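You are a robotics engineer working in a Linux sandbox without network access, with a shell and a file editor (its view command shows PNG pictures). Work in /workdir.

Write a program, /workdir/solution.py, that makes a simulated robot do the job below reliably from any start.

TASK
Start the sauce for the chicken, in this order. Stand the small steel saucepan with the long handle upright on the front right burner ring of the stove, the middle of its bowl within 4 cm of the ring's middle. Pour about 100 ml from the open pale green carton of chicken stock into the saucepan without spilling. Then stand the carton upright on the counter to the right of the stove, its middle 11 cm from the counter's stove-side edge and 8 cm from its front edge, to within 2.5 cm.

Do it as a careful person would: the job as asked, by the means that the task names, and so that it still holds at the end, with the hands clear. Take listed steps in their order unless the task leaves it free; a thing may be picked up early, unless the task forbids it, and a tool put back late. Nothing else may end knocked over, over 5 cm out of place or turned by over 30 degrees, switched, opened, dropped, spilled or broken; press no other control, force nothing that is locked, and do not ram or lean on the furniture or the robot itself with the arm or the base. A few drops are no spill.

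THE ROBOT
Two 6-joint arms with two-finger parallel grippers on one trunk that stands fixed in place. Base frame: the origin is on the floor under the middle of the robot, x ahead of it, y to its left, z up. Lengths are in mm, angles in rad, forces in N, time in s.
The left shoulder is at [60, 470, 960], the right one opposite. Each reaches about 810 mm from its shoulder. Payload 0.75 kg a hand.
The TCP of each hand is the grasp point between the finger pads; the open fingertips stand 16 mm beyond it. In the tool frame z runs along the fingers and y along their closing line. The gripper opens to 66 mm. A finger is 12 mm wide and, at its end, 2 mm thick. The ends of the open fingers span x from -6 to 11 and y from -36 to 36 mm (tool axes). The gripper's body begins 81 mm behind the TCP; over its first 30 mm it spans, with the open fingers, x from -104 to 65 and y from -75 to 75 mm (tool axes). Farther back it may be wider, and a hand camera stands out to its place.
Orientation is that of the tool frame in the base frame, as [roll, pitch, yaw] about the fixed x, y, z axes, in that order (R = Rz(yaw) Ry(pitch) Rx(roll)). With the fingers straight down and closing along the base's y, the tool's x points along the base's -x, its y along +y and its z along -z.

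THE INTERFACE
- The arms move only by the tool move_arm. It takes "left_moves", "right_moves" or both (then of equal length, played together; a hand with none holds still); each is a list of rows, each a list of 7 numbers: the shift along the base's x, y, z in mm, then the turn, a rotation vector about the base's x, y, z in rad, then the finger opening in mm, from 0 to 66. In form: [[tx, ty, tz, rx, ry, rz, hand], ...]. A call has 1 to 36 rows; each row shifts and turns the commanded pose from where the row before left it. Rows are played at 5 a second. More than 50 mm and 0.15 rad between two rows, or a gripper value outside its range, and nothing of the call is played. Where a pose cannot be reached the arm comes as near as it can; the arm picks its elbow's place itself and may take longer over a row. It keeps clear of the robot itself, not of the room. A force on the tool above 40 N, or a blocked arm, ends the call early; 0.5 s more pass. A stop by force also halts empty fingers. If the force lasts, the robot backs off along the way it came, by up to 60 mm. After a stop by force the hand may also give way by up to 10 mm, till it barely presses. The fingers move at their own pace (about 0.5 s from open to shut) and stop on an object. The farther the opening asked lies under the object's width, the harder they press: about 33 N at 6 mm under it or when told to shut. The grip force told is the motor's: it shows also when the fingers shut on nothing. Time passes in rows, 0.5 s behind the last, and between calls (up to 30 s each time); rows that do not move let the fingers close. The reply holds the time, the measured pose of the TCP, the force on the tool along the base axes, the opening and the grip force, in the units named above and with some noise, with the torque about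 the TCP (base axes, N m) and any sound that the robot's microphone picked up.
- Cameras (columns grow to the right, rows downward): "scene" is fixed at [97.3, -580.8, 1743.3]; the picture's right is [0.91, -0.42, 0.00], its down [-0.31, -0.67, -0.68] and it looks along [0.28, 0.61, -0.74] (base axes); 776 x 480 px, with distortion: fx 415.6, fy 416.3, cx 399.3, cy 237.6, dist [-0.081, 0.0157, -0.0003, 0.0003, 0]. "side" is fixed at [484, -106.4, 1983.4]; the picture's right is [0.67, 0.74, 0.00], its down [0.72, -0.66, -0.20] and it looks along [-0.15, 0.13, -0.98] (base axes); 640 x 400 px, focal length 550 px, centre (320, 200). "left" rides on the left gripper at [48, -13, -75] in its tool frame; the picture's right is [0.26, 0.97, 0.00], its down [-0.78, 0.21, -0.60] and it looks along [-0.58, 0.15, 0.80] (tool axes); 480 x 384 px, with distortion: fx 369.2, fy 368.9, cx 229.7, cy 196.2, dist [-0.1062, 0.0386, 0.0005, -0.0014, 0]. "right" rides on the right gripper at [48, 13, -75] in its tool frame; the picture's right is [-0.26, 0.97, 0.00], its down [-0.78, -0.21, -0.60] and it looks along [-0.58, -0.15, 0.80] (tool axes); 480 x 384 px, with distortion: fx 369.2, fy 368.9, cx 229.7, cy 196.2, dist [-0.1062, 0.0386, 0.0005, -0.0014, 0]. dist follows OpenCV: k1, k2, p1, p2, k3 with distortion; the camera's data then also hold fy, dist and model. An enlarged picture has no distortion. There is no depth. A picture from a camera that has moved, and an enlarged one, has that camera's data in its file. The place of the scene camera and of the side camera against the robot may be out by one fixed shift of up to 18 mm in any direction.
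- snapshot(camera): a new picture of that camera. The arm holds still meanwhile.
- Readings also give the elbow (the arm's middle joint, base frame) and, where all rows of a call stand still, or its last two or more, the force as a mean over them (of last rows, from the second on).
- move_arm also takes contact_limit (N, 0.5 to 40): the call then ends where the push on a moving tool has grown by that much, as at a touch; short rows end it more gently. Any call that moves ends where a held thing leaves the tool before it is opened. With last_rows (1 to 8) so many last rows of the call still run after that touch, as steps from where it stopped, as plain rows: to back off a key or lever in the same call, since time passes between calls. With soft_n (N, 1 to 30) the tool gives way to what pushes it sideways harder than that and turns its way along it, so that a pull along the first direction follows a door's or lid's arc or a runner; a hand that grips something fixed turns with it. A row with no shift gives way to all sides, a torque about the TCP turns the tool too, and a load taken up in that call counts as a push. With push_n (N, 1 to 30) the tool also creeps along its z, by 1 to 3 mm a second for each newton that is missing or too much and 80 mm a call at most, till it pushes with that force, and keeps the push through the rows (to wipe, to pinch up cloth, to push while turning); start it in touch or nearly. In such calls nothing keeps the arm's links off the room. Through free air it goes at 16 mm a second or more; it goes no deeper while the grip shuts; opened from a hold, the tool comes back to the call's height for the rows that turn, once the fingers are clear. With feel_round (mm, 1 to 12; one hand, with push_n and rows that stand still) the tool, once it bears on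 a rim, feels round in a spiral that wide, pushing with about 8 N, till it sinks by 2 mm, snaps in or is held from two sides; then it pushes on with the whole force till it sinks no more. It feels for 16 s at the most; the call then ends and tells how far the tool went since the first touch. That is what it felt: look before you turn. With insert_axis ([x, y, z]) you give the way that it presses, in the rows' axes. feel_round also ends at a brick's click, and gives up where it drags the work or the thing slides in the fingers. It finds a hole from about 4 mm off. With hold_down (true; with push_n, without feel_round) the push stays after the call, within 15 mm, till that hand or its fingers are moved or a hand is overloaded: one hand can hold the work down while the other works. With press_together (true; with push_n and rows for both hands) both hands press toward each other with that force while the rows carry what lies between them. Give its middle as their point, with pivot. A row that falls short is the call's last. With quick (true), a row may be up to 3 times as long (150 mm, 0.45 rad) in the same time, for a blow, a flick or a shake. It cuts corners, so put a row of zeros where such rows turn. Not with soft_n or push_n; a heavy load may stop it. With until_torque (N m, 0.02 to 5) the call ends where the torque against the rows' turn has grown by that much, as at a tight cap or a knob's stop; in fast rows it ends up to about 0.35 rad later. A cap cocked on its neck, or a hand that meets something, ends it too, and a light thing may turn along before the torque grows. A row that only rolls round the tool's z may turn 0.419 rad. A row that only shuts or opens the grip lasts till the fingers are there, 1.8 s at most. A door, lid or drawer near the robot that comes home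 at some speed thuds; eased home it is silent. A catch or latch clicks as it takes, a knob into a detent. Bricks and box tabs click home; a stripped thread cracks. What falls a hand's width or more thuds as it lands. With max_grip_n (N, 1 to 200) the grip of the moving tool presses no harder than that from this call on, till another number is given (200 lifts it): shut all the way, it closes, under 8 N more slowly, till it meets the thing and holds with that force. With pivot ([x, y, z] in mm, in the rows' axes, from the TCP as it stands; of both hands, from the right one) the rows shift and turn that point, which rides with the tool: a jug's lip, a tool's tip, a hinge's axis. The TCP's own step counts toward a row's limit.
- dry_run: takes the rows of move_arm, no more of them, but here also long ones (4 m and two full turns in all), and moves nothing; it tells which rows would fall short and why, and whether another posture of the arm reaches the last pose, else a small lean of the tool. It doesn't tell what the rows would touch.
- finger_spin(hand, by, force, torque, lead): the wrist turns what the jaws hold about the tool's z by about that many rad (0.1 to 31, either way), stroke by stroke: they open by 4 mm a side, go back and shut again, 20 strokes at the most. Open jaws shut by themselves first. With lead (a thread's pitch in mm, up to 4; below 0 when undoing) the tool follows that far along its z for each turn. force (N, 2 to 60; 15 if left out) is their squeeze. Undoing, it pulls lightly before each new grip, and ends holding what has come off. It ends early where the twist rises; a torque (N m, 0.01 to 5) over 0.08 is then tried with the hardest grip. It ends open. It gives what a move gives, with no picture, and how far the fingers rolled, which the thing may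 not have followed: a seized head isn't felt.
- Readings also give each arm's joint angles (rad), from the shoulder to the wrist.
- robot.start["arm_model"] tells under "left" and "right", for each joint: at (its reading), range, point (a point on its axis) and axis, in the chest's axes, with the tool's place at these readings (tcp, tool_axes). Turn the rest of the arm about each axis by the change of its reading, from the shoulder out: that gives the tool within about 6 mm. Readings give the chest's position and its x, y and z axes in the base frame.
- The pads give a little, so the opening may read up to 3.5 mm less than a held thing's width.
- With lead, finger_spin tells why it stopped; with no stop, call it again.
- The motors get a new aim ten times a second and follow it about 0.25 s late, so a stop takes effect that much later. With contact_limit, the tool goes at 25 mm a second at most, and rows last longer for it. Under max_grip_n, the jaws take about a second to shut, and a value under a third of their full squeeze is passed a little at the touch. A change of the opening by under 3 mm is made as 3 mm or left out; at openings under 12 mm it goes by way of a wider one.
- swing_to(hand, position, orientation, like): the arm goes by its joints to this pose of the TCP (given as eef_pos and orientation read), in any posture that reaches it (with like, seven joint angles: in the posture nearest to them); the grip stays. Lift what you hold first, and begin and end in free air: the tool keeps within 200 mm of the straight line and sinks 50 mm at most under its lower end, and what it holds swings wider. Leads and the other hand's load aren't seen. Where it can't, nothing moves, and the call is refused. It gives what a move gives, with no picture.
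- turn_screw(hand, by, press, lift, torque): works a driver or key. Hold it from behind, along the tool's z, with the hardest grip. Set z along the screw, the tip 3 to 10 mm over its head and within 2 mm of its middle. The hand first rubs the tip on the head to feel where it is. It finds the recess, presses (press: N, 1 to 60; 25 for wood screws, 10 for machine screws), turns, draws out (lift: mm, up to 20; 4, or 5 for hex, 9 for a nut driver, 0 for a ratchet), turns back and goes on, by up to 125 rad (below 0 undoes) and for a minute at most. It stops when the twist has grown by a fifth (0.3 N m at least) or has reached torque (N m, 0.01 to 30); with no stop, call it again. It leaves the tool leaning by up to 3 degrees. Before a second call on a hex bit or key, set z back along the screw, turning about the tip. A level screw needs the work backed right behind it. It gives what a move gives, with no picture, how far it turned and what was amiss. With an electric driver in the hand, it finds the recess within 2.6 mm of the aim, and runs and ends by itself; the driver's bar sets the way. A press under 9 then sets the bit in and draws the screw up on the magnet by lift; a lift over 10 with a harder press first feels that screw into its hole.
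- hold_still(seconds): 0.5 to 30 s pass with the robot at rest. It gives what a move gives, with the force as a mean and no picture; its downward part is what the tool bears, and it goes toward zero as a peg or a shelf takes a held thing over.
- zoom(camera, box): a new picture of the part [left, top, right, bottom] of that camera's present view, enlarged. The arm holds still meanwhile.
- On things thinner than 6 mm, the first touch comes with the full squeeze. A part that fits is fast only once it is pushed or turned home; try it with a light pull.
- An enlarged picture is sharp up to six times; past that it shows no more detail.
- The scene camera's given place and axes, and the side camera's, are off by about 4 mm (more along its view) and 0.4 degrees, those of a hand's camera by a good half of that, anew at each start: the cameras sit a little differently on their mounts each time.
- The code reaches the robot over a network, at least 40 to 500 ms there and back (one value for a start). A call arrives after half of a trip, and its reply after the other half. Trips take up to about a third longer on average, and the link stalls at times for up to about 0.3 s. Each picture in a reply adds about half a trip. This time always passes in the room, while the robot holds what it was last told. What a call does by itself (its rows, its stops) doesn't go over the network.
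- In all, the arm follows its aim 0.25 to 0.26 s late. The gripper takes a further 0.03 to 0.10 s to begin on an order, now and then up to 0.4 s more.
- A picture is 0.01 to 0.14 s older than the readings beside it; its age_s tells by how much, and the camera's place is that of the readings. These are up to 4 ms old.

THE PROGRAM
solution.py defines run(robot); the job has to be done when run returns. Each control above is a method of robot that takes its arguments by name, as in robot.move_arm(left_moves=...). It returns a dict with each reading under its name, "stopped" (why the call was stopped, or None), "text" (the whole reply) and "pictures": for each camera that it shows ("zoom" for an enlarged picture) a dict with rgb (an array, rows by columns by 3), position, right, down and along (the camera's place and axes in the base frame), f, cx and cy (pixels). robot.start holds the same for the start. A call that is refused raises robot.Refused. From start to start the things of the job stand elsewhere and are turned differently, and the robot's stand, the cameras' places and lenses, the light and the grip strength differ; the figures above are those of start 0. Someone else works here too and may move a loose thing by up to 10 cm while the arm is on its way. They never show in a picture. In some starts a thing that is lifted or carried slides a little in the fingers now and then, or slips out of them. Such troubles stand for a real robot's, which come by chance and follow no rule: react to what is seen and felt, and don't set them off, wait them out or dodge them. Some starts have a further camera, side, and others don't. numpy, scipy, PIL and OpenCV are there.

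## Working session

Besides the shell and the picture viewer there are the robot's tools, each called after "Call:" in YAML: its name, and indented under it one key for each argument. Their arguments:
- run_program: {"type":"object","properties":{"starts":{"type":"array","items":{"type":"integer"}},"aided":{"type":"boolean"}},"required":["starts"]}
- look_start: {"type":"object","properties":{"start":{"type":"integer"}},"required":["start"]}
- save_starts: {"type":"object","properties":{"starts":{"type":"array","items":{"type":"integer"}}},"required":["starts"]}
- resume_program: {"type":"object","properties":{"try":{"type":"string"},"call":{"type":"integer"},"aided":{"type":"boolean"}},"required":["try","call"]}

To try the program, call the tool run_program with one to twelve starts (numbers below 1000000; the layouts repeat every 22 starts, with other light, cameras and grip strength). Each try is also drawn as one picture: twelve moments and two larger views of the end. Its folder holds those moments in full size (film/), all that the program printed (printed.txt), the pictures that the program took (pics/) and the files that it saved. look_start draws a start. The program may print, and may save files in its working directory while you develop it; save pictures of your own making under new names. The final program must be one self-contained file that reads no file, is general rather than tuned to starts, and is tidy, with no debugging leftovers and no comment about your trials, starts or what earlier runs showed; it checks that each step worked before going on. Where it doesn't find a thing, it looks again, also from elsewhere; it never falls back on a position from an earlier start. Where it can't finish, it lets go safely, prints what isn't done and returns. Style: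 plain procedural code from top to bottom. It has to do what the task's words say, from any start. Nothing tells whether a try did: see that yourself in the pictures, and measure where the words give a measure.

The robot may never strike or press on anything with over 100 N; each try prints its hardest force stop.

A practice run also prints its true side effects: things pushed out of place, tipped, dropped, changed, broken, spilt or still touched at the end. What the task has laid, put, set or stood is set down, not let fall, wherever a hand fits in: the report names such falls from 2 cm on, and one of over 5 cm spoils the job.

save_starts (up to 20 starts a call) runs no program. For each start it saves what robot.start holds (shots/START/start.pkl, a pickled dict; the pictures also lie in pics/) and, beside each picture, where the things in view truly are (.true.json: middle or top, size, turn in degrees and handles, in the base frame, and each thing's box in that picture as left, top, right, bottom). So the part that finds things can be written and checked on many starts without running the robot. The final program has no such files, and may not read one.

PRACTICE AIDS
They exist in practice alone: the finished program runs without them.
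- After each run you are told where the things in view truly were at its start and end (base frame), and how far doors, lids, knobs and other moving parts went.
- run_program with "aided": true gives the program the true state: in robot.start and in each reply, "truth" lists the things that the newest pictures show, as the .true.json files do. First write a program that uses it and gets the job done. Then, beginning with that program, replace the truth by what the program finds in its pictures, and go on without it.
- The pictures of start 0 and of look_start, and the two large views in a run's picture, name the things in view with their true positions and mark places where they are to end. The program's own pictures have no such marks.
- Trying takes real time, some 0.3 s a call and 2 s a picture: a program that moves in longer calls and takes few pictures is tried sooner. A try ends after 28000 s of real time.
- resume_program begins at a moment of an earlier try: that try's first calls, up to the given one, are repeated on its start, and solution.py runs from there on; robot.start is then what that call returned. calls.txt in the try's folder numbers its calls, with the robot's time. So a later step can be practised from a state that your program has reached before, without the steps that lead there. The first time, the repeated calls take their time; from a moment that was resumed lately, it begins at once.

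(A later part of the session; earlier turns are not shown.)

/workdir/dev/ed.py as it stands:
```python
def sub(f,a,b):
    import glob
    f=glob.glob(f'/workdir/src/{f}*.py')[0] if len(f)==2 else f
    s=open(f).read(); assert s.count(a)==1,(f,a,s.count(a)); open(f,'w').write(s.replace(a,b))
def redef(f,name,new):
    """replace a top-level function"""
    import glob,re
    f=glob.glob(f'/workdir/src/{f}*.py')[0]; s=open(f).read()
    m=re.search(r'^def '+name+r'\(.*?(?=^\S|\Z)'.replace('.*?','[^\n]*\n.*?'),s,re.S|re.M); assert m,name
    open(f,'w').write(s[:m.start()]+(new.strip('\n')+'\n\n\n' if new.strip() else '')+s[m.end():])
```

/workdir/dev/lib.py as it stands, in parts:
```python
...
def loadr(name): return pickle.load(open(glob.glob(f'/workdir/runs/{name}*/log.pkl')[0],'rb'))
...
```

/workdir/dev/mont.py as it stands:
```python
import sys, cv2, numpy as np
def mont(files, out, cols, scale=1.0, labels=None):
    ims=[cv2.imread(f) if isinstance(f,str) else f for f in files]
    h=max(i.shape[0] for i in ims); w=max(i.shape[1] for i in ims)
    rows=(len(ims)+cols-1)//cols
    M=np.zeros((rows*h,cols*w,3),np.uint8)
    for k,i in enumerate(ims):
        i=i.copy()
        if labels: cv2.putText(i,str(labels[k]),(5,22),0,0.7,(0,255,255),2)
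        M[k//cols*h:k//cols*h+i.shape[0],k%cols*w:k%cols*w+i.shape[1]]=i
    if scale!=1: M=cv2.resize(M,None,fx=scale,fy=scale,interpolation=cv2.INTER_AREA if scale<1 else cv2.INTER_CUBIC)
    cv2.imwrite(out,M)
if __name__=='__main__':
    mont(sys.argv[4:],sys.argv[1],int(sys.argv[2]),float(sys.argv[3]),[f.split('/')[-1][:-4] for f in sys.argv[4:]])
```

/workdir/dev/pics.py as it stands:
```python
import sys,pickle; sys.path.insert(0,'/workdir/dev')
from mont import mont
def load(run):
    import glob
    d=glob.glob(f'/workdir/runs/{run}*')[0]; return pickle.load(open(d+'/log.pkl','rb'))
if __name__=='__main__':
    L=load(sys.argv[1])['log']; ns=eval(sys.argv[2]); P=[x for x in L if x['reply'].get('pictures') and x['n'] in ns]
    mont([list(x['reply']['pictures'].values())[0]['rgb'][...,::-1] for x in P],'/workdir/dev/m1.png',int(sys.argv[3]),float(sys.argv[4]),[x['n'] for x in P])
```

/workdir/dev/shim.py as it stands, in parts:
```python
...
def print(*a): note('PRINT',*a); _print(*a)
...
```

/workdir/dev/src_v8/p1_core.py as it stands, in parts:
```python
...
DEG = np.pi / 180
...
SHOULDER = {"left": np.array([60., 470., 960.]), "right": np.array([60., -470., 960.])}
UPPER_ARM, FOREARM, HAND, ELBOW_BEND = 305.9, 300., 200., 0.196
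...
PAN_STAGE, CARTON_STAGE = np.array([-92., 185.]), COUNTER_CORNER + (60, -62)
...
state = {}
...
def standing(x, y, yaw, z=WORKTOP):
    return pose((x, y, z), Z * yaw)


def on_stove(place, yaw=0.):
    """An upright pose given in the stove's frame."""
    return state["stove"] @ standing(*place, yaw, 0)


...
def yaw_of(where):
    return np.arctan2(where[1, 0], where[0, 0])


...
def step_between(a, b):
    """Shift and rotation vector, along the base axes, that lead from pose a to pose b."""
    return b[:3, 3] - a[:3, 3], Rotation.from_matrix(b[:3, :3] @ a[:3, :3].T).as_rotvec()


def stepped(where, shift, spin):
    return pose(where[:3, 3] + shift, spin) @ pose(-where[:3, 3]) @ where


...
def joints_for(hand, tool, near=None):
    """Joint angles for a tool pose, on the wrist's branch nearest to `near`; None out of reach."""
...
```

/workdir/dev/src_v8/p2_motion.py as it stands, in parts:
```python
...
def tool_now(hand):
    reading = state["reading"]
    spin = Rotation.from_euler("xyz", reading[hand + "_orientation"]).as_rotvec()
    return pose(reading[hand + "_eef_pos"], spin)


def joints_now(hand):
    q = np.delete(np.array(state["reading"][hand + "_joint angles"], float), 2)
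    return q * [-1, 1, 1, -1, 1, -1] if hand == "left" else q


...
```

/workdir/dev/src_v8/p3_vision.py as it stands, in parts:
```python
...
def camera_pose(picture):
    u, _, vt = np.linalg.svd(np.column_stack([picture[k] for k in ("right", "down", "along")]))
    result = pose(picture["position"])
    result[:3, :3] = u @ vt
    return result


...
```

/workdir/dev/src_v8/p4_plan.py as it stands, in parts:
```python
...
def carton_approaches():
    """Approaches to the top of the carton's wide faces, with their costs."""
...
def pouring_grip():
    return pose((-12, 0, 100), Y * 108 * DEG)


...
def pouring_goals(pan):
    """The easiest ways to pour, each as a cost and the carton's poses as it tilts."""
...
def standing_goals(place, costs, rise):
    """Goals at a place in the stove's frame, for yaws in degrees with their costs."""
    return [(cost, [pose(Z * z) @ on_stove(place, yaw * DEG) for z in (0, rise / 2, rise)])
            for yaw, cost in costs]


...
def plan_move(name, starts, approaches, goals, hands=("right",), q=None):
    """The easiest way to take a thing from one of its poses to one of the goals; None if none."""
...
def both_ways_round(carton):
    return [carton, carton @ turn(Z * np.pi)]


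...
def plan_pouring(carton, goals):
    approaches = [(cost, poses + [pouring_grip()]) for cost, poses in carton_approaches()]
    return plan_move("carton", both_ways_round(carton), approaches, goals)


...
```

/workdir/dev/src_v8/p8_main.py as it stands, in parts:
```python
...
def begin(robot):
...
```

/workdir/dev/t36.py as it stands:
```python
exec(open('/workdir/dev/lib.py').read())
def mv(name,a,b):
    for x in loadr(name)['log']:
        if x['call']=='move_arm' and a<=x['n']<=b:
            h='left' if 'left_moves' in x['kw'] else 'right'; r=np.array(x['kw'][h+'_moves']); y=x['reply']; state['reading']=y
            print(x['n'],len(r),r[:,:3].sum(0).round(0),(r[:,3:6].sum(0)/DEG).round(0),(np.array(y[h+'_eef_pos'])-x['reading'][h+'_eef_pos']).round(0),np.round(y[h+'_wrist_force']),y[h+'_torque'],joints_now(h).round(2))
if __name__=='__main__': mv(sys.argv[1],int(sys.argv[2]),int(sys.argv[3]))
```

```bash
cd /workdir; for s in 2210 2232; do d=runs/027_start$s; ls $d $d/film | tr '\n' ' '; ls $d/pics | wc -l; cat $d/printed.txt; awk 'NR<700{print $NF}' $d/calls.txt | cut -c1 | tr -d '\n'; echo; sed -n '5000,5012p' $d/calls.txt; done; df -h . | tail -1
```

```text
runs/027_start2210: calls.txt film film.png pics printed.txt solution.py  runs/027_start2210/film: 00_0s.png 01_218s.png 02_790s.png 03_1473s.png 04_2739s.png 05_3735s.png 06_4588s.png 07_6244s.png 08_8498s.png 09_10436s.png 10_12176s.png 11_13867s.png 17664
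mmzzmmsmmmsmmmzzzzmmmmmmsmmsmmmmmmmmmmmmmmmmmmmmmmmmmmmmmmmmzzzzmmmmmsmmsmmmmsmmmmsmsmsmsmsmsmsmsmsmsmsmsmsmsmsmmmmmmmmmmmmmmmmzzzzmmsmmmsmmsmmmmmmmmmmsmsmsmsmsmsmsmsmsmsmsmsmszmsmsmsmsmsmsmsmszmsmsmsmsmsmsmsmzmsmsmsmsmsmsmsmzmsmsmsmsmsmsmsmzmsmsmsmsmsmsmsmzmsmsmsmsmsmsmsmzmsmsmsmsmsmsmsmzmsmsmsmsmsmsmzmsmsmsmsmsmsmzmsmsmsmsmsmsmzmsmsmsmsmsmsmzmsmsmsmsmsmzmsmsmsmsmsmzmsmsmsmsmsmzmsmsmsmsmsmzmsmsmsmsmsmzmsmsmsmsmsmzmsmsmsmsmsmzmsmsmsmsmsmzmsmsmsmsmsmzmsmsmsmsmsmzmsmsmsmsmsmzmsmsmsmsmsmzmsmsmsmsmsmzmsmsmsmsmsmzmsmsmsmsmsmzmsmsmsmsmsmzmsmsmsmsmsmzmsmsmsmsmsmzmsmsmsmsmsmzmsmsmsmsmsmzmsmsmsmsmsmzmsmsmsmsmsmzmsmsmsmsmsmzmsmsmsmsmsmzmsmsmsmsmsmzmsmsmsmsmzmsmsmsmsmsmzmsmsmsmsmsmzmsmsmsmsmsmzmsmsmsm
5000 4130.1 s snapshot
5001 4132.3 s move_arm
5002 4132.5 s zoom
5003 4133.9 s move_arm
5004 4134.1 s snapshot
5005 4135.2 s move_arm
5006 4135.3 s snapshot
5007 4136.4 s move_arm
5008 4136.6 s snapshot
5009 4137.6 s move_arm
5010 4137.8 s snapshot
5011 4140.0 s move_arm
5012 4140.2 s zoom
runs/027_start2232: calls.txt film film.png pics printed.txt solution.py  runs/027_start2232/film: 00_0s.png 01_223s.png 02_812s.png 03_1512s.png 04_2809s.png 05_3825s.png 06_4697s.png 07_6398s.png 08_8710s.png 09_10696s.png 10_12476s.png 11_14523s.png 16082
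Trouble: the pan is not where it was.
mmmzzmmsmmmmsmmmzzzzmmmmmmsmmmsmmzzzzmmmmmmsmmsmmmmmmmmmmmmmmmmmmmmmmmmmmmmmmmzzzzzmmmsmmmmsmmsmmmmsmsmsmsmsmsmsmsmsmsmsmsmsmsmmmmmmmmmmmmmmmmmzzzzzzzzzzzzmmsmmmsmmmsmmmmmmsmsmsmsmsmsmsmsmsmsmsmsmszmsmsmsmsmsmsmsmszmsmsmsmsmsmsmsmzmsmsmsmsmsmsmzmsmsmsmsmsmsmzmsmsmsmsmsmsmzmsmsmsmsmsmsmzmsmsmsmsmsmsmzmsmsmsmsmsmsmzmsmsmsmsmsmsmzmsmsmsmsmsmsmzmsmsmsmsmsmzmsmsmsmsmsmzmsmsmsmsmsmzmsmsmsmsmsmzmsmsmsmsmsmzmsmsmsmsmsmzmsmsmsmsmsmzmsmsmsmsmsmzmsmsmsmsmsmzmsmsmsmsmsmzmsmsmsmsmsmzmsmsmsmsmsmzmsmsmsmsmsmzmsmsmsmsmsmzmsmsmsmsmsmzmsmsmsmsmsmzmsmsmsmsmsmzmsmsmsmsmsmzmsmsmsmsmsmzmsmsmsmsmsmzmsmsmsmsmsmzmsmsmsmsmsmzmsmsmsmsmsmzmsmsmsmsmsmzmsmsmsmsmsmzmsmsmsmsmsmzmsmsmsmsmsmzmsmsmsmsmsmzmsmsmsmsmsmzmsmsmsms
5000 4669.5 s move_arm
5001 4669.8 s snapshot
5002 4672.2 s move_arm
5003 4672.5 s zoom
5004 4674.3 s move_arm
5005 4674.6 s snapshot
5006 4675.8 s move_arm
5007 4676.0 s snapshot
5008 4677.2 s move_arm
5009 4677.5 s snapshot
5010 4678.7 s move_arm
5011 4679.0 s snapshot
5012 4680.2 s move_arm
/dev/vda        252G   17G   65G  21% /
```

View /workdir/runs/027_start2210/film.png

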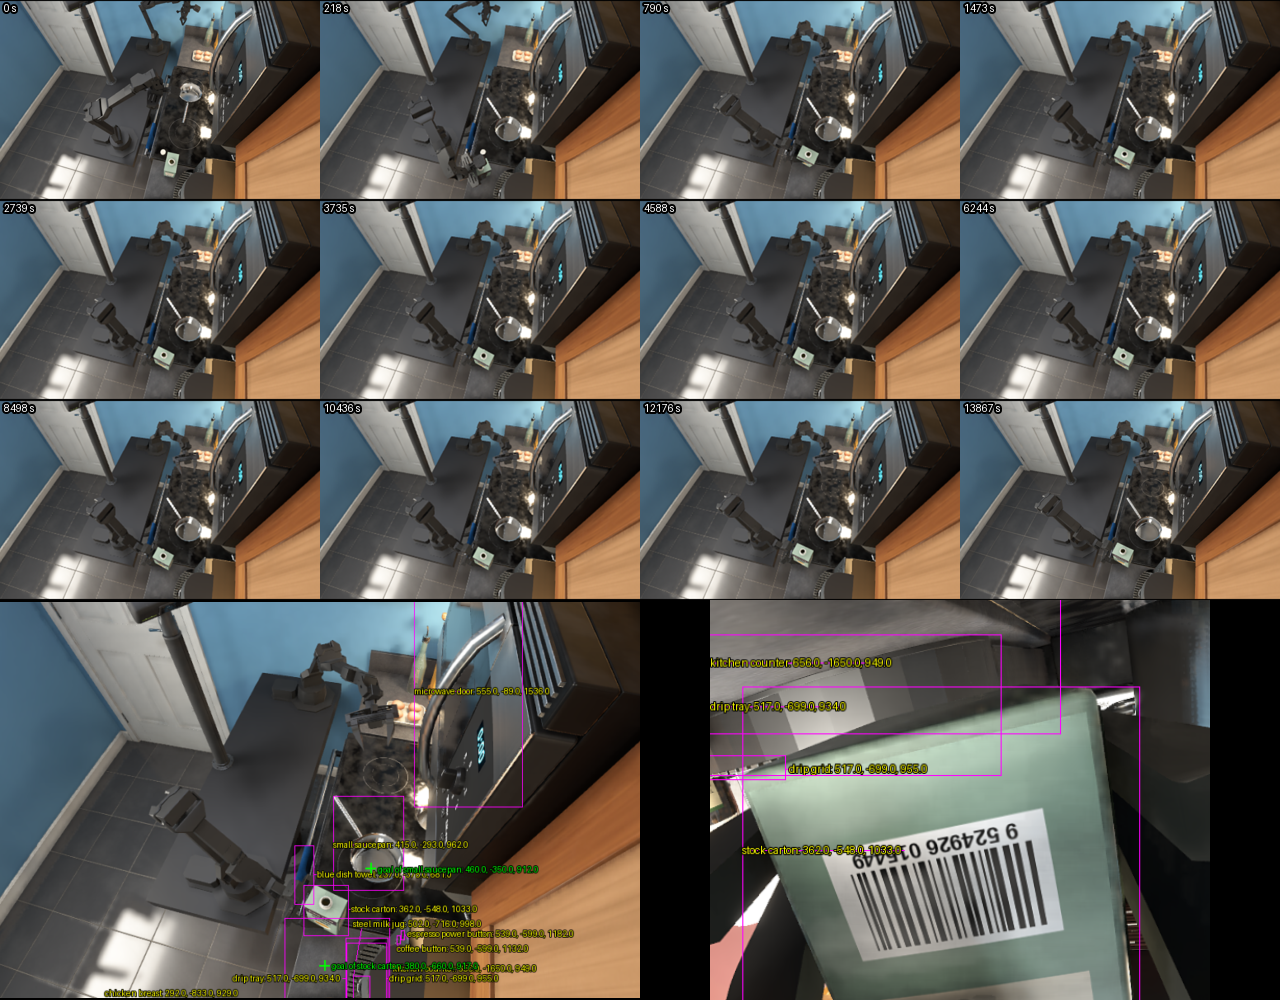

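```bash
cd /workdir && export OMP_NUM_THREADS=1 && cat > dev/t76.py <<'EOF'
exec(open('/workdir/dev/lib.py').read())
import json,os
R=loadr('025_start120')
class Rb: start=R['start']
begin(Rb); M=np.linalg.inv(state['mount']['right'])
def show(n,T):
    q=joints_for('right',T); C=T@np.linalg.inv(pouring_grip()); w=T[:3,3]-HAND*T[:3,2]-SHOULDER['right']
    print(n,'tcp',T[:3,3].round(),'carton',C[:3,3].round(),'yaw %.0f tilt %.0f'%(yaw_of(C)/DEG,np.arccos(C[2,2])/DEG),'wrist',w.round(),'d %.0f'%np.linalg.norm(w),q)
for s,a,b in ((2210,135,215),(2232,165,235)):
    print(s); k=0
    for n in range(a,b):
        f=f'runs/027_start{s}/pics/{n:03d}_right.json'
        if os.path.exists(f):
            k+=1
            if k<13 or k%5==0: show(n,camera_pose(json.load(open(f)))@M)
print(120)
for x in R['log']:
    if x['call']=='snapshot' and x['kw']['camera']=='right' and 135<x['n']<180:
        state['reading']=x['reading']; show(x['n'],tool_now('right'))
EOF
python3 dev/t76.py; grep -h "TAKE\|TEXT\|FOUND" runs/025_start120/notes.txt runs/024_start98/notes.txt | cut -c1-200; grep -l "TEXT" runs/02[345]*/notes.txt
```

```text
2210
164 tcp [ 351. -665. 1127.] carton [ 316. -691. 1036.] yaw 36 tilt 32 wrist [ 187. -270.  321.] d 459 [-0.96 -0.1   1.62  0.7   1.63 -1.56]
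167 tcp [ 370. -613. 1105.] carton [ 334. -637. 1014.] yaw 36 tilt 32 wrist [ 207. -219.  299.] d 424 [-0.81 -0.19  1.79  0.69  1.47 -1.47]
179 tcp [ 354. -624. 1010.] carton [ 363. -614.  910.] yaw 35 tilt 2 wrist [ 140. -266.  111.] d 320 [-1.09  0.02  2.22  1.24  1.49 -2.22]
181 tcp [ 354. -625. 1028.] carton [ 361. -613.  928.] yaw 36 tilt 3 wrist [ 142. -269.  130.] d 330 [-1.08 -0.01  2.18  1.23  1.52 -2.14]
183 tcp [ 347. -598. 1042.] carton [ 356. -589.  942.] yaw 37 tilt 1 wrist [ 136. -243.  143.] d 313 [-1.06 -0.11  2.25  1.23  1.52 -2.14]
185 tcp [ 337. -562. 1038.] carton [ 346. -552.  938.] yaw 36 tilt 2 wrist [ 124. -206.  138.] d 277 [-1.03 -0.22  2.39  1.27  1.48 -2.14]
187 tcp [ 335. -527. 1039.] carton [ 342. -517.  939.] yaw 36 tilt 2 wrist [ 122. -171.  140.] d 253 [-0.95 -0.33  2.48  1.29  1.42 -2.09]
190 tcp [ 335. -490. 1037.] carton [ 344. -481.  937.] yaw 36 tilt 1 wrist [ 122. -133.  138.] d 227 [-0.83 -0.44  2.57  1.36  1.32 -2.06]
192 tcp [ 337. -479. 1037.] carton [ 347. -471.  937.] yaw 28 tilt 2 wrist [ 109. -100.  137.] d 202 [-0.74 -0.58  2.66  1.45  1.14 -1.97]
194 tcp [ 340. -478. 1036.] carton [ 350. -473.  936.] yaw 16 tilt 1 wrist [ 98. -64. 138.] d 181 [-0.58 -0.73  2.73  1.53  0.82 -1.84]
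196 tcp [ 344. -475. 1038.] carton [ 357. -471.  938.] yaw 5 tilt 2 wrist [ 94. -25. 138.] d 169 [-0.25 -0.83  2.77  1.69  0.34 -1.78]
198 tcp [ 347. -475. 1037.] carton [ 360. -472.  938.] yaw -0 tilt 2 wrist [ 97.  -6. 138.] d 169 [-0.06 -0.84  2.77  2.28  0.08 -2.26]
204 tcp [ 347. -475. 1036.] carton [ 359. -471.  936.] yaw -1 tilt 2 wrist [ 96.  -5. 137.] d 168 [-0.05 -0.84  2.78  2.41  0.07 -2.39]
2232
192 tcp [ 311. -618. 1129.] carton [ 277. -643. 1038.] yaw 36 tilt 32 wrist [ 147. -223.  322.] d 418 [-0.99 -0.3   1.81  0.7   1.64 -1.58]
196 tcp [ 370. -616. 1104.] carton [ 335. -638. 1012.] yaw 36 tilt 31 wrist [ 205. -224.  295.] d 424 [-0.83 -0.18  1.79  0.71  1.48 -1.49]
204 tcp [ 353. -626. 1012.] carton [ 362. -616.  912.] yaw 35 tilt 2 wrist [ 138. -268.  111.] d 321 [-1.1   0.02  2.22  1.24  1.5  -2.23]
206 tcp [ 351. -625. 1026.] carton [ 358. -612.  926.] yaw 36 tilt 4 wrist [ 139. -271.  125.] d 329 [-1.1   0.    2.19  1.23  1.54 -2.14]
208 tcp [ 348. -612. 1044.] carton [ 357. -603.  944.] yaw 36 tilt 1 wrist [ 135. -255.  145.] d 323 [-1.08 -0.08  2.21  1.23  1.53 -2.14]
210 tcp [ 338. -570. 1040.] carton [ 348. -561.  941.] yaw 36 tilt 2 wrist [ 125. -215.  139.] d 285 [-1.04 -0.2   2.36  1.26  1.5  -2.15]
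212 tcp [ 330. -535. 1040.] carton [ 340. -526.  940.] yaw 36 tilt 1 wrist [ 116. -178.  140.] d 254 [-0.99 -0.32  2.47  1.29  1.45 -2.12]
214 tcp [ 330. -500. 1039.] carton [ 340. -490.  939.] yaw 36 tilt 2 wrist [ 117. -144.  138.] d 231 [-0.89 -0.42  2.55  1.34  1.38 -2.09]
216 tcp [ 333. -481. 1039.] carton [ 343. -473.  939.] yaw 30 tilt 1 wrist [ 109. -109.  138.] d 207 [-0.79 -0.55  2.64  1.42  1.21 -2.01]
218 tcp [ 333. -481. 1039.] carton [ 345. -473.  940.] yaw 19 tilt 2 wrist [ 93. -76. 138.] d 183 [-0.68 -0.71  2.72  1.5   0.96 -1.87]
220 tcp [ 341. -475. 1040.] carton [ 353. -472.  940.] yaw 8 tilt 1 wrist [ 92. -34. 140.] d 171 [-0.36 -0.84  2.77  1.6   0.48 -1.75]
223 tcp [ 343. -477. 1038.] carton [ 355. -474.  938.] yaw -1 tilt 2 wrist [ 92.  -7. 138.] d 166 [-0.07 -0.87  2.78  2.06  0.08 -2.05]
229 tcp [ 342. -477. 1037.] carton [ 355. -474.  937.] yaw -1 tilt 2 wrist [ 92.  -6. 138.] d 166 [-0.06 -0.87  2.78  2.15  0.07 -2.13]
120
143 tcp [ 314. -606. 1129.] carton [ 276. -625. 1038.] yaw 26 tilt 32 wrist [ 138. -192.  322.] d 399 [-0.95 -0.4   1.9   0.69  1.51 -1.39]
146 tcp [ 368. -617. 1105.] carton [ 329. -632. 1013.] yaw 24 tilt 31 wrist [ 190. -201.  297.] d 406 [-0.81 -0.27  1.87  0.68  1.34 -1.31]
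153 tcp [ 352. -624. 1011.] carton [ 362. -616.  911.] yaw 23 tilt 2 wrist [ 117. -231.  111.] d 282 [-1.1  -0.1   2.37  1.37  1.33 -2.2 ]
155 tcp [ 351. -623. 1028.] carton [ 360. -612.  928.] yaw 26 tilt 4 wrist [ 121. -239.  128.] d 297 [-1.1  -0.11  2.31  1.32  1.39 -2.11]
157 tcp [ 352. -625. 1050.] carton [ 362. -617.  951.] yaw 25 tilt 2 wrist [ 121. -239.  151.] d 307 [-1.1  -0.16  2.27  1.31  1.4  -2.04]
159 tcp [ 344. -612. 1060.] carton [ 355. -607.  960.] yaw 21 tilt 0 wrist [ 106. -210.  162.] d 285 [-1.1  -0.29  2.36  1.34  1.34 -2.02]
161 tcp [ 330. -591. 1056.] carton [ 342. -586.  956.] yaw 13 tilt 1 wrist [  85. -165.  157.] d 243 [-1.1  -0.46  2.51  1.39  1.22 -1.96]
163 tcp [ 324. -572. 1055.] carton [ 337. -569.  955.] yaw 6 tilt 2 wrist [  74. -125.  154.] d 212 [-1.03 -0.63  2.62  1.45  1.07 -1.88]
165 tcp [ 322. -552. 1055.] carton [ 335. -549.  956.] yaw -1 tilt 2 wrist [ 72. -81. 156.] d 190 [-0.84 -0.81  2.7   1.45  0.79 -1.69]
167 tcp [ 327. -532. 1054.] carton [ 340. -531.  954.] yaw -8 tilt 2 wrist [ 78. -38. 155.] d 177 [-0.46 -0.93  2.74  1.34  0.32 -1.4 ]
169 tcp [ 331. -525. 1053.] carton [ 344. -524.  953.] yaw -11 tilt 2 wrist [ 83. -21. 154.] d 176 [-0.25 -0.93  2.75  0.78  0.09 -0.76]
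171 tcp [ 331. -524. 1054.] carton [ 345. -524.  954.] yaw -11 tilt 2 wrist [ 84. -20. 154.] d 176 [-0.24 -0.93  2.75  0.77  0.08 -0.75]
173 tcp [ 331. -524. 1053.] carton [ 344. -523.  953.] yaw -11 tilt 2 wrist [ 84. -20. 153.] d 176 [-0.24 -0.93  2.75  0.75  0.08 -0.73]
175 tcp [ 331. -524. 1053.] carton [ 344. -523.  953.] yaw -11 tilt 2 wrist [ 84. -19. 153.] d 176 [-0.23 -0.93  2.75  0.65  0.07 -0.63]
178 tcp [ 331. -524. 1052.] carton [ 344. -523.  953.] yaw -11 tilt 2 wrist [ 84. -20. 153.] d 175 [-0.23 -0.93  2.75  0.72  0.08 -0.71]
17 FOUND pan [-17.2 257.1] -92 true [-15.6 263.9]
19 FOUND carton [ -46.6 -227.8] 88 true [ -48. -231.]
19 TAKE pan right cost 0.5 [-0.7  0.  -0.7] [121.5   0.  178.1] [-0.7  0.  -0.7] to yaw 130
63 FOUND pan [ 9.9 -4.2] 132 true [12.2 -5.4]
65 FOUND carton [ -46.6 -227.7] 88 true [ -48. -231.]
65 TAKE carton right cost 5.7 [ 0.6  0.  -0.8] [-40.  30. 217.] [ 0.6  0.  -0.8] to yaw 24
131 FOUND pan [ 9.8 -4.4] 132 true [12.2 -5.4]
133 FOUND carton [ -96.4 -266.1] 26 true [ -98. -269.]
136 TAKE carton right cost 4.9 [ 1.   0.  -0.3] [-40.  30. 217.] [ 0.6  0.  -0.8] to yaw -30
487 FOUND pan [ 9.6 -4.4] 132 true [12.2 -5.4]
489 FOUND carton [ -74.2 -307.9] 136 true [ -75. -311.]
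17 FOUND pan [-17.7 258.4] -91 true [-15.6 263.9]
22 FOUND carton [ -46.2 -228.9] 89 true [ -48. -231.]
22 TAKE pan right cost 0.5 [-0.7  0.  -0.7] [121.5   0.  178.1] [-0.7  0.  -0.7] to yaw 130
65 FOUND pan [ 8.4 -1.1] 132 true [12.2 -3.4]
71 FOUND carton [ -46.3 -228.8] 89 true [ -48. -231.]
71 TAKE carton right cost 5.7 [ 0.6  0.  -0.8] [-40.  30. 217.] [ 0.6  0.  -0.8] to yaw 36
133 FOUND pan [ 8.5 -1. ] 132 true [12.2 -3.4]
139 FOUND carton [ -96.9 -265.1] 36 true [-100. -267.]
142 TAKE carton right cost 4.8 [ 1.   0.  -0.3] [-40.  30. 217.] [ 0.6  0.  -0.8] to yaw -30
431 FOUND pan [ 8.7 -1. ] 132 true [12.2 -3.4]
434 FOUND carton [ -73.8 -310.4] -43 true [ -76. -312.]
```

```bash
cd /workdir && export OMP_NUM_THREADS=1 && python3 dev/t36.py 025_start120 162 196 | cut -c1-190; echo; python3 dev/t36.py 024_start98 166 196 | cut -c1-190; python3 - <<'EOF'
exec(open('/workdir/dev/t76.py').read().split('for s,a,b')[0])
for s in (2210,2232):
  for n in list(range(236,20000))[::1]:
    f=f'runs/027_start{s}/pics/{n:03d}_right.json'
    if n in range(240,243) or n in range(400,403) or n in range(1000,1003) or n in range(3000,3003) or n in range(9000,9003):
        if os.path.exists(f): show(n,camera_pose(json.load(open(f)))@M)
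print([x['reply']['text'] for x in R['log'] if x['n']==172][0][:900])
EOF
```

```text
162 4 [-6. 19. -2.] [ 1. -0. -7.] [-6. 18. -2.] [  3. -13.  -0.] [0.02, 0.07, 0.42] [-1.03 -0.63  2.62  1.45  1.07 -1.88]
164 4 [-2. 20. -0.] [ 0.  0. -7.] [-2. 20.  1.] [  6. -10.   2.] [0.08, -0.01, 0.23] [-0.84 -0.81  2.7   1.45  0.79 -1.69]
166 4 [ 4. 18. -1.] [ 0. -0. -7.] [ 5. 20. -1.] [ 7. -8.  3.] [0.18, 0.03, 0.39] [-0.45 -0.92  2.74  1.34  0.32 -1.4 ]
168 4 [10. 17.  0.] [ 0. -0. -7.] [ 4.  7. -1.] [ 8. -3.  5.] [0.23, 0.34, 0.28] [-0.25 -0.93  2.75  0.82  0.09 -0.8 ]
170 5 [22. 29.  1.] [ -0.  -0. -11.] [0. 1. 1.] [ 5. -3.  5.] [0.2, 0.32, 0.32] [-0.24 -0.93  2.75  0.79  0.08 -0.78]
172 6 [40. 48.  1.] [  0.   0. -18.] [-0.  1. -1.] [ 3. -2.  3.] [0.23, 0.37, 0.32] [-0.23 -0.93  2.75  0.74  0.08 -0.73]
174 5 [45. 52.  1.] [  0.  -0. -20.] [ 0.  0. -0.] [ 3. -3.  1.] [0.2, 0.28, 0.3] [-0.23 -0.93  2.75  0.74  0.08 -0.73]
177 4 [25. 30.  4.] [  0.  -0. -11.] [-0.  0. -0.] [-1. -1.  0.] [0.2, 0.37, 0.33] [-0.23 -0.93  2.75  0.73  0.08 -0.72]
179 7 [46. 53.  8.] [ -2.   1. -19.] [-0. -0. -0.] [ 1. -1.  1.] [0.21, 0.33, 0.29] [-0.23 -0.93  2.75  0.73  0.08 -0.72]
181 8 [49. 60. 11.] [ -9.   4. -19.] [0. 0. 0.] [-0. -1.  0.] [0.21, 0.32, 0.29] [-0.23 -0.93  2.75  0.73  0.08 -0.72]
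183 9 [53. 67. 14.] [-16.   7. -19.] [ 1. -0.  2.] [ 1. -2.  2.] [0.09, 0.22, 0.15] [-0.22 -0.93  2.75  0.68  0.06 -0.66]
185 9 [57. 76. 16.] [-24.  10. -19.] [-0. -0. -0.] [ 1. -0. -1.] [0.02, -0.04, -0.07] [-0.22 -0.93  2.75  0.67  0.06 -0.65]
187 10 [64. 87. 19.] [-31.  13. -19.] [ 0.  0. -0.] [ 0. -0. -2.] [0.01, -0.03, -0.07] [-0.22 -0.93  2.75  0.67  0.06 -0.65]
189 11 [ 72. 100.  23.] [-39.  16. -19.] [-0. -0. -0.] [-0. -1. -0.] [0.06, 0.08, 0.03] [-0.22 -0.93  2.75  0.66  0.06 -0.64]
191 10 [ 73. 103.  24.] [-41.  16. -18.] [-0.  0. -0.] [-2. -1.  0.] [0.14, 0.19, 0.12] [-0.22 -0.93  2.75  0.63  0.06 -0.62]
194 4 [10. 13.  2.] [-1.  0. -4.] [ 0.  0. -0.] [-2. -0. -1.] [0.1, 0.21, 0.12] [-0.22 -0.93  2.75  0.63  0.06 -0.62]
196 7 [20. 25.  4.] [-2.  1. -8.] [0. 0. 0.] [-2. -1.  0.] [0.09, 0.2, 0.1] [-0.22 -0.93  2.75  0.63  0.06 -0.62]

167 2 [-0. -0. 14.] [-2. -1.  0.] [ 0. -1. 14.] [ -1.   3. -12.] [-0.25, 0.05, -0.44] [-1.09 -0.04  2.18  1.23  1.53 -2.13]
169 4 [-8. 27. -0.] [ 0. -0. -0.] [-9. 25.  6.] [  5. -14.  -3.] [0.16, 0.02, 0.43] [-1.07 -0.13  2.26  1.23  1.52 -2.14]
171 4 [-7. 38. -6.] [ 1.  0. -0.] [-6. 38. -4.] [  6. -12.  -4.] [0.1, 0.02, 0.43] [-1.02 -0.24  2.39  1.26  1.48 -2.13]
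173 4 [-5. 36. -2.] [ 0.  0. -0.] [-5. 36. -1.] [  6. -13.  -2.] [0.09, -0.01, 0.47] [-0.95 -0.35  2.49  1.3   1.42 -2.1 ]
175 4 [ 1. 36. -1.] [0. 0. 0.] [ 2. 36.  0.] [  6. -12.  -2.] [0.03, 0.03, 0.46] [-0.82 -0.46  2.57  1.36  1.32 -2.05]
177 4 [ 1. 10.  5.] [ 0.  0. -8.] [ 1. 10.  5.] [  6. -11.  -0.] [0.0, 0.06, 0.44] [-0.74 -0.61  2.64  1.42  1.15 -1.93]
179 4 [3. 1. 0.] [  0.  -0. -11.] [ 3.  2. -1.] [  9. -11.   1.] [0.02, 0.01, 0.4] [-0.57 -0.77  2.72  1.51  0.82 -1.8 ]
181 4 [6. 1. 1.] [  0.   0. -11.] [7. 2. 1.] [ 9. -5.  1.] [0.15, -0.02, 0.23] [-0.23 -0.85  2.75  1.57  0.32 -1.65]
183 4 [ 7.  1. -0.] [  0.  -0. -11.] [ 2.  0. -0.] [ 7. -5. -0.] [0.07, -0.14, 0.36] [-0.03 -0.86  2.75  1.96  0.04 -1.95]
185 5 [15.  3. -0.] [  0.  -0. -16.] [-0.  0. -0.] [ 6. -5. -1.] [0.03, -0.13, 0.39] [-0.03 -0.86  2.75  1.96  0.04 -1.95]
187 7 [26.  5.  0.] [  0.  -0. -27.] [-0. -0. -2.] [ 5. -7. -3.] [0.02, -0.1, 0.36] [-0.02 -0.86  2.75  1.98  0.02 -1.96]
189 6 [29.  6.  2.] [ -0.  -1. -29.] [-0.  0.  0.] [ 6. -6. -2.] [0.08, -0.14, 0.37] [-0.02 -0.86  2.75  1.98  0.02 -1.96]
192 4 [13.  3.  3.] [ -0.  -0. -13.] [9. 4. 2.] [-8. -6. -9.] [-0.02, 0.04, 0.38] [ 0.39 -0.75  2.71  1.53 -0.58 -1.3 ]
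194 4 [17.  1.  5.] [  0.  -0. -13.] [18. -0.  5.] [-8. -9. -8.] [0.06, 0.07, 0.5] [ 0.55 -0.53  2.58  1.61 -0.94 -1.19]
196 4 [5. 7. 2.] [-4.  3. -3.] [6. 7. 4.] [-8. -8. -8.] [0.14, 0.02, 0.47] [ 0.6  -0.45  2.51  1.66 -1.05 -1.25]
401 tcp [ 357. -517. 1019.] carton [ 368. -519.  919.] yaw -9 tilt 1 wrist [109. -19. 122.] d 165 [-0.17 -0.72  2.79  3.    0.17 -3.  ]
3000 tcp [ 355. -550.  933.] carton [ 373. -550.  834.] yaw -15 tilt 4 wrist [107. -34.  24.] d 115 None
3002 tcp [ 355. -550.  933.] carton [ 373. -550.  834.] yaw -15 tilt 4 wrist [107. -34.  24.] d 115 None
9000 tcp [ 355. -553.  931.] carton [ 372. -551.  832.] yaw -16 tilt 5 wrist [108. -35.  25.] d 116 None
9002 tcp [ 355. -553.  931.] carton [ 372. -551.  832.] yaw -16 tilt 5 wrist [108. -35.  25.] d 116 None
240 tcp [ 342. -478. 1036.] carton [ 354. -475.  936.] yaw -2 tilt 2 wrist [ 92.  -5. 138.] d 166 [-0.05 -0.87  2.78  2.27  0.04 -2.24]
242 tcp [ 342. -478. 1036.] carton [ 354. -475.  936.] yaw -2 tilt 2 wrist [ 92.  -5. 138.] d 166 [-0.05 -0.87  2.78  2.25  0.04 -2.22]
401 tcp [ 352. -515. 1020.] carton [ 364. -516.  920.] yaw -8 tilt 1 wrist [104. -18. 122.] d 161 [-0.17 -0.75  2.8   2.95  0.16 -2.96]
1002 tcp [ 358. -546. 1012.] carton [ 381. -546.  914.] yaw -14 tilt 7 wrist [107. -31.  93.] d 145 [-0.28 -0.61  2.85  3.03  0.47 -3.  ]
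3001 tcp [ 356. -552.  995.] carton [ 380. -553.  897.] yaw -16 tilt 8 wrist [106. -33.  74.] d 133 None
9001 tcp [ 348. -547.  956.] carton [ 363. -548.  856.] yaw -14 tilt 2 wrist [102. -32.  53.] d 119 None
t: 238.5
left_eef_pos: [409.1, -115.0, 1222.7]
left_orientation: [-2.462, -1.148, -2.006]
left_wrist_force: [-1.3, 2.0, -0.2]
left_torque: [0.04, 0.0, -0.04]
left_gripper_width: 66.0
left_grasp_force: 0.2
left_joint angles: [0.939, 0.627, 0.0, 0.539, 0.457, 0.803, 2.423]
left_elbow: [192.0, 289.0, 1168.1]
right_eef_pos: [331.2, -523.8, 1052.9]
right_orientation: [3.042, 1.262, 2.859]
right_wrist_force: [3.4, -2.3, 3.1]
right_torque: [0.23, 0.37, 0.32]
right_gripper_width: 56.5
right_grasp_force: 33.2
right_joint angles: [-0.234, -0.929, 0.0, 2.749, 0.744, 0.079, -0.73]
right_elbow: [-138.9, -422.0, 1188.0]
right hand out of reach, approached as far as the arm can: row 1 (row 1: the arm can't take that pose from this posture; short by 13.0 mm and 0.07 rad)
right joints allow a turn about the tool's z of: [3.84, -3.316]
chest position: [0.0, -0.1, 960.0]
chest axes: [[1.0, 0.0, 0.0], [0.0,
```

```bash
cd /workdir && export OMP_NUM_THREADS=1 && cat > dev/t77.py <<'EOF'
exec(open('/workdir/dev/lib.py').read())
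import os
for d in sorted(glob.glob('runs/02[345]_*')):
    if not os.path.exists(d+'/log.pkl'): continue
    R=pickle.load(open(d+'/log.pkl','rb')); out=[]; low=9; lag=(0,0); 
    for x in R['log']:
        if x['call']!='move_arm': continue
        h='left' if 'left_moves' in x['kw'] else 'right'; y=x['reply']; r=np.array(x['kw'][h+'_moves'])
        state['reading']=x['reading']; a=tool_now(h); q0=joints_now(h)
        for row in r: a=stepped(a,row[:3],row[3:6])
        state['reading']=y; q=joints_now(h); sh,sp=step_between(tool_now(h),a)
        if 'out of reach' in y['text']: out.append((x['n'],h[0],'L' if x['st'].get('load') else '-',round(q0[4],2),round(q[4],2),round(q[2],1),int(np.linalg.norm(sh))))
        elif x['st'].get('load'):
            low=min(low,abs(q[4])); 
            if not y['stopped']: lag=(max(lag[0],np.linalg.norm(sh)),max(lag[1],np.linalg.norm(sp)))
    print(d[5:],'minq5 %.2f lag %.0f %.2f'%(low,*lag),len(out),' '.join(','.join(map(str,o)) for o in out[:3]))
EOF
time python3 dev/t77.py; ls dev | tr '\n' ' '; grep -l "plan_pouring" dev/t*.py
```

```text
023_start57 minq5 0.28 lag 30 0.05 0 
023_start70 minq5 0.75 lag 21 0.05 0 
023_start77 minq5 0.75 lag 21 0.05 0 
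023_start78 minq5 0.69 lag 23 0.05 0 
023_start80 minq5 0.27 lag 19 0.04 0 
023_start81 minq5 0.52 lag 26 0.04 0 
023_start82 minq5 0.44 lag 23 0.05 0 
023_start83 minq5 0.51 lag 36 0.07 0 
023_start85 minq5 0.62 lag 22 0.04 0 
023_start87 minq5 0.73 lag 22 0.04 0 
023_start88 minq5 0.56 lag 22 0.04 0 
023_start89 minq5 0.25 lag 28 0.05 0 
024_start101 minq5 0.29 lag 28 0.05 0 
024_start103 minq5 0.39 lag 27 0.05 0 
024_start77 minq5 0.68 lag 24 0.05 0 
024_start90 minq5 0.78 lag 20 0.05 0 
024_start91 minq5 0.38 lag 24 0.04 0 
024_start92 minq5 0.74 lag 23 0.05 0 
024_start93 minq5 0.34 lag 29 0.05 0 
024_start94 minq5 0.89 lag 22 0.05 0 
024_start95 minq5 0.85 lag 22 0.05 0 
024_start96 minq5 0.39 lag 40 0.08 0 
024_start97 minq5 0.64 lag 17 0.04 0 
024_start98 minq5 0.04 lag 15 0.09 3 185,r,L,0.04,0.04,2.8,15 187,r,L,0.04,0.02,2.8,27 189,r,L,0.02,0.02,2.8,30
025_start100 minq5 0.74 lag 23 0.06 0 
025_start102 minq5 0.27 lag 27 0.05 0 
025_start104 minq5 0.43 lag 25 0.06 0 
025_start105 minq5 0.65 lag 27 0.05 0 
025_start106 minq5 0.39 lag 31 0.06 0 
025_start107 minq5 0.84 lag 20 0.05 0 
025_start108 minq5 0.80 lag 23 0.05 0 
025_start109 minq5 0.76 lag 19 0.04 0 
025_start110 minq5 0.85 lag 21 0.05 0 
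025_start111 minq5 0.24 lag 31 0.06 0 
025_start118 minq5 0.38 lag 24 0.05 0 
025_start120 minq5 0.02 lag 16 0.03 22 168,r,L,0.32,0.09,2.7,12 170,r,L,0.09,0.08,2.7,35 172,r,L,0.08,0.08,2.7,61
base.py e1.py e2.py e3.py e4.py e5.py e6.py e7.py e8.py e_a.py e_b.py e_res.py e_slide.py ed.py fills.pkl floors_017.pkl geo.py lib.py m1.png m2.png mem.sh mk.sh mont.py o0.txt o1.txt pics.py shim.py src_v1 src_v2 src_v3 src_v4 src_v5 src_v6 src_v7 src_v8 summ.py t1.py t10.py t11.py t12.py t13.py t14.py t15.py t16.py t17.py t18.py t19.py t2.py t20.py t21.py t22.py t23.py t3.py t30.py t31.py t32.py t33.py t34.py t35.py t36.py t37.py t38.py t39.py t3b.py t40.py t41.py t42.py t43.py t44.py t45.py t46.py t47.py t48.py t49.py t5.py t50.py t51.py t52.py t53.py t54.py t55.py t56.py t57.py t58.py t59.py t6.py t60.py t61.py t62.py t63.py t64.py t65.py t66.py t67.py t68.py t69.py t7.py t70.py t71.py t72.py t73.py t74.py t75.py t76.py t77.py t8.py t9.py top.pkl v10.pkl vis.py x0scene.npy dev/t12.py
dev/t19.py
dev/t63.py
dev/t66.py
dev/t67.py
real	0m8.997s
user	0m5.867s
sys	0m1.866s
```

```bash
cd /workdir && export OMP_NUM_THREADS=1 && cat dev/t67.py | head -50; python3 - <<'EOF'
exec(open('dev/ed.py').read())
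redef('p1','joints_along','''
def joints_along(hand, path, q=None):
    """Joint angles along a path; None if it leaves the reach or straightens the wrist.

    At a straight wrist the arm would stall, or have to whirl the wrist round.
    """
    result = []
    for tool in path:
        after = joints_for(hand, tool, q)
        if after is None or abs(after[4]) < 0.14:
            return None
        if q is not None and (np.abs(after - q).max() > 0.6 or after[4] * q[4] < 0):
            return None
        result.append(after)
        q = after
    return np.array(result)
''')
EOF
cat > dev/t78.py <<'EOF'
exec(open('/workdir/dev/lib.py').read())
R=loadr('025_start120')
class Rb: start=R['start']
begin(Rb); state['stove']=standing(460,-350,0); state['carton']=on_stove((-48,-231),np.pi/2); state['pan']=on_stove((10,-4),132*DEG)
goals=pouring_goals(state['pan']); print([(round(c,1),round(yaw_of(p[0])/DEG)) for c,p in goals])
def d(p): return None if p is None else f"cost {p['cost']:.1f} head {yaw_of(p['ending'][0])/DEG:.0f} minq5 {np.abs(p['qs'][:,4]).min():.2f} maxq3 {p['qs'][:,2].max():.2f} top {max(w[2,3] for w in p['way'])-912:.0f}"
print('direct',d(plan_pouring(state['carton'],goals)))
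for yaw in range(-72,90,12):
    t=time.time(); c=on_stove(CARTON_STAGE,yaw*DEG); p=plan_pouring(c,goals)
    s=plan_move("carton", both_ways_round(state["carton"]), carton_approaches(), standing_goals(CARTON_STAGE,[(yaw,0)],55))
    print(yaw,d(p),'| stage',d(s),'%.1fs'%(time.time()-t))
EOF
python3 dev/t78.py
```

```text
exec(open('/workdir/dev/lib.py').read())
R=loadr('023_start77')
class Rb: start=R['start']
B=(460,-350)
for pyaw in map(int,sys.argv[1:]):
    begin(Rb); state['stove']=standing(*B,0); state['carton']=on_stove((-48,-231),87*DEG)
    state['pan']=on_stove((0,0),pyaw*DEG)
    t=time.time(); goals=pouring_goals(state['pan']); t=time.time()-t
    out=[]
    for yaw in range(-36,73,12):
        q=plan_pouring(on_stove(STAGE,yaw*DEG),goals); out.append('-' if q is None else '%.1f'%q['cost'])
    print(pyaw,'%.1fs'%t,[(round(float(c),1),round(yaw_of(p[0])/DEG)) for c,p in goals],out,flush=True)
[(np.float64(1.5), -24), (np.float64(1.5), -36), (np.float64(1.5), -18), (np.float64(1.5), -30), (np.float64(2.0), -12)]
direct cost 3.8 head -18 minq5 0.56 maxq3 2.60 top 27
-72 cost 3.8 head -36 minq5 1.12 maxq3 2.52 top 27 | stage cost 0.6 head -72 minq5 1.14 maxq3 2.07 top 27 6.3s
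-60 cost 3.8 head -36 minq5 0.93 maxq3 2.55 top 27 | stage cost 0.6 head -60 minq5 0.99 maxq3 2.13 top 27 6.4s
-48 cost 3.8 head -36 minq5 0.70 maxq3 2.66 top 27 | stage cost 0.7 head -48 minq5 0.84 maxq3 2.18 top 27 6.4s
-36 None | stage cost 0.7 head -36 minq5 0.73 maxq3 2.21 top 27 0.5s
-24 None | stage cost 0.7 head -24 minq5 0.70 maxq3 2.21 top 27 0.4s
-12 None | stage cost 0.7 head -12 minq5 0.75 maxq3 2.20 top 27 0.5s
0 None | stage cost 0.7 head 0 minq5 0.79 maxq3 2.17 top 27 1.4s
12 None | stage cost 0.8 head 12 minq5 0.79 maxq3 2.13 top 27 1.5s
24 None | stage cost 0.8 head 24 minq5 0.80 maxq3 2.13 top 27 1.4s
36 None | stage cost 0.8 head 36 minq5 0.79 maxq3 2.13 top 27 1.6s
48 cost 5.2 head -36 minq5 0.45 maxq3 2.67 top 27 | stage cost 1.2 head 48 minq5 1.12 maxq3 1.92 top 27 6.8s
60 cost 4.2 head -36 minq5 1.19 maxq3 2.52 top 27 | stage cost 1.6 head 60 minq5 1.51 maxq3 1.73 top 27 6.5s
72 cost 3.9 head -36 minq5 0.45 maxq3 2.67 top 27 | stage cost 1.6 head 72 minq5 1.55 maxq3 1.71 top 27 6.7s
84 cost 3.9 head -36 minq5 0.45 maxq3 2.67 top 27 | stage cost 1.5 head 84 minq5 1.58 maxq3 1.69 top 27 6.4s
```

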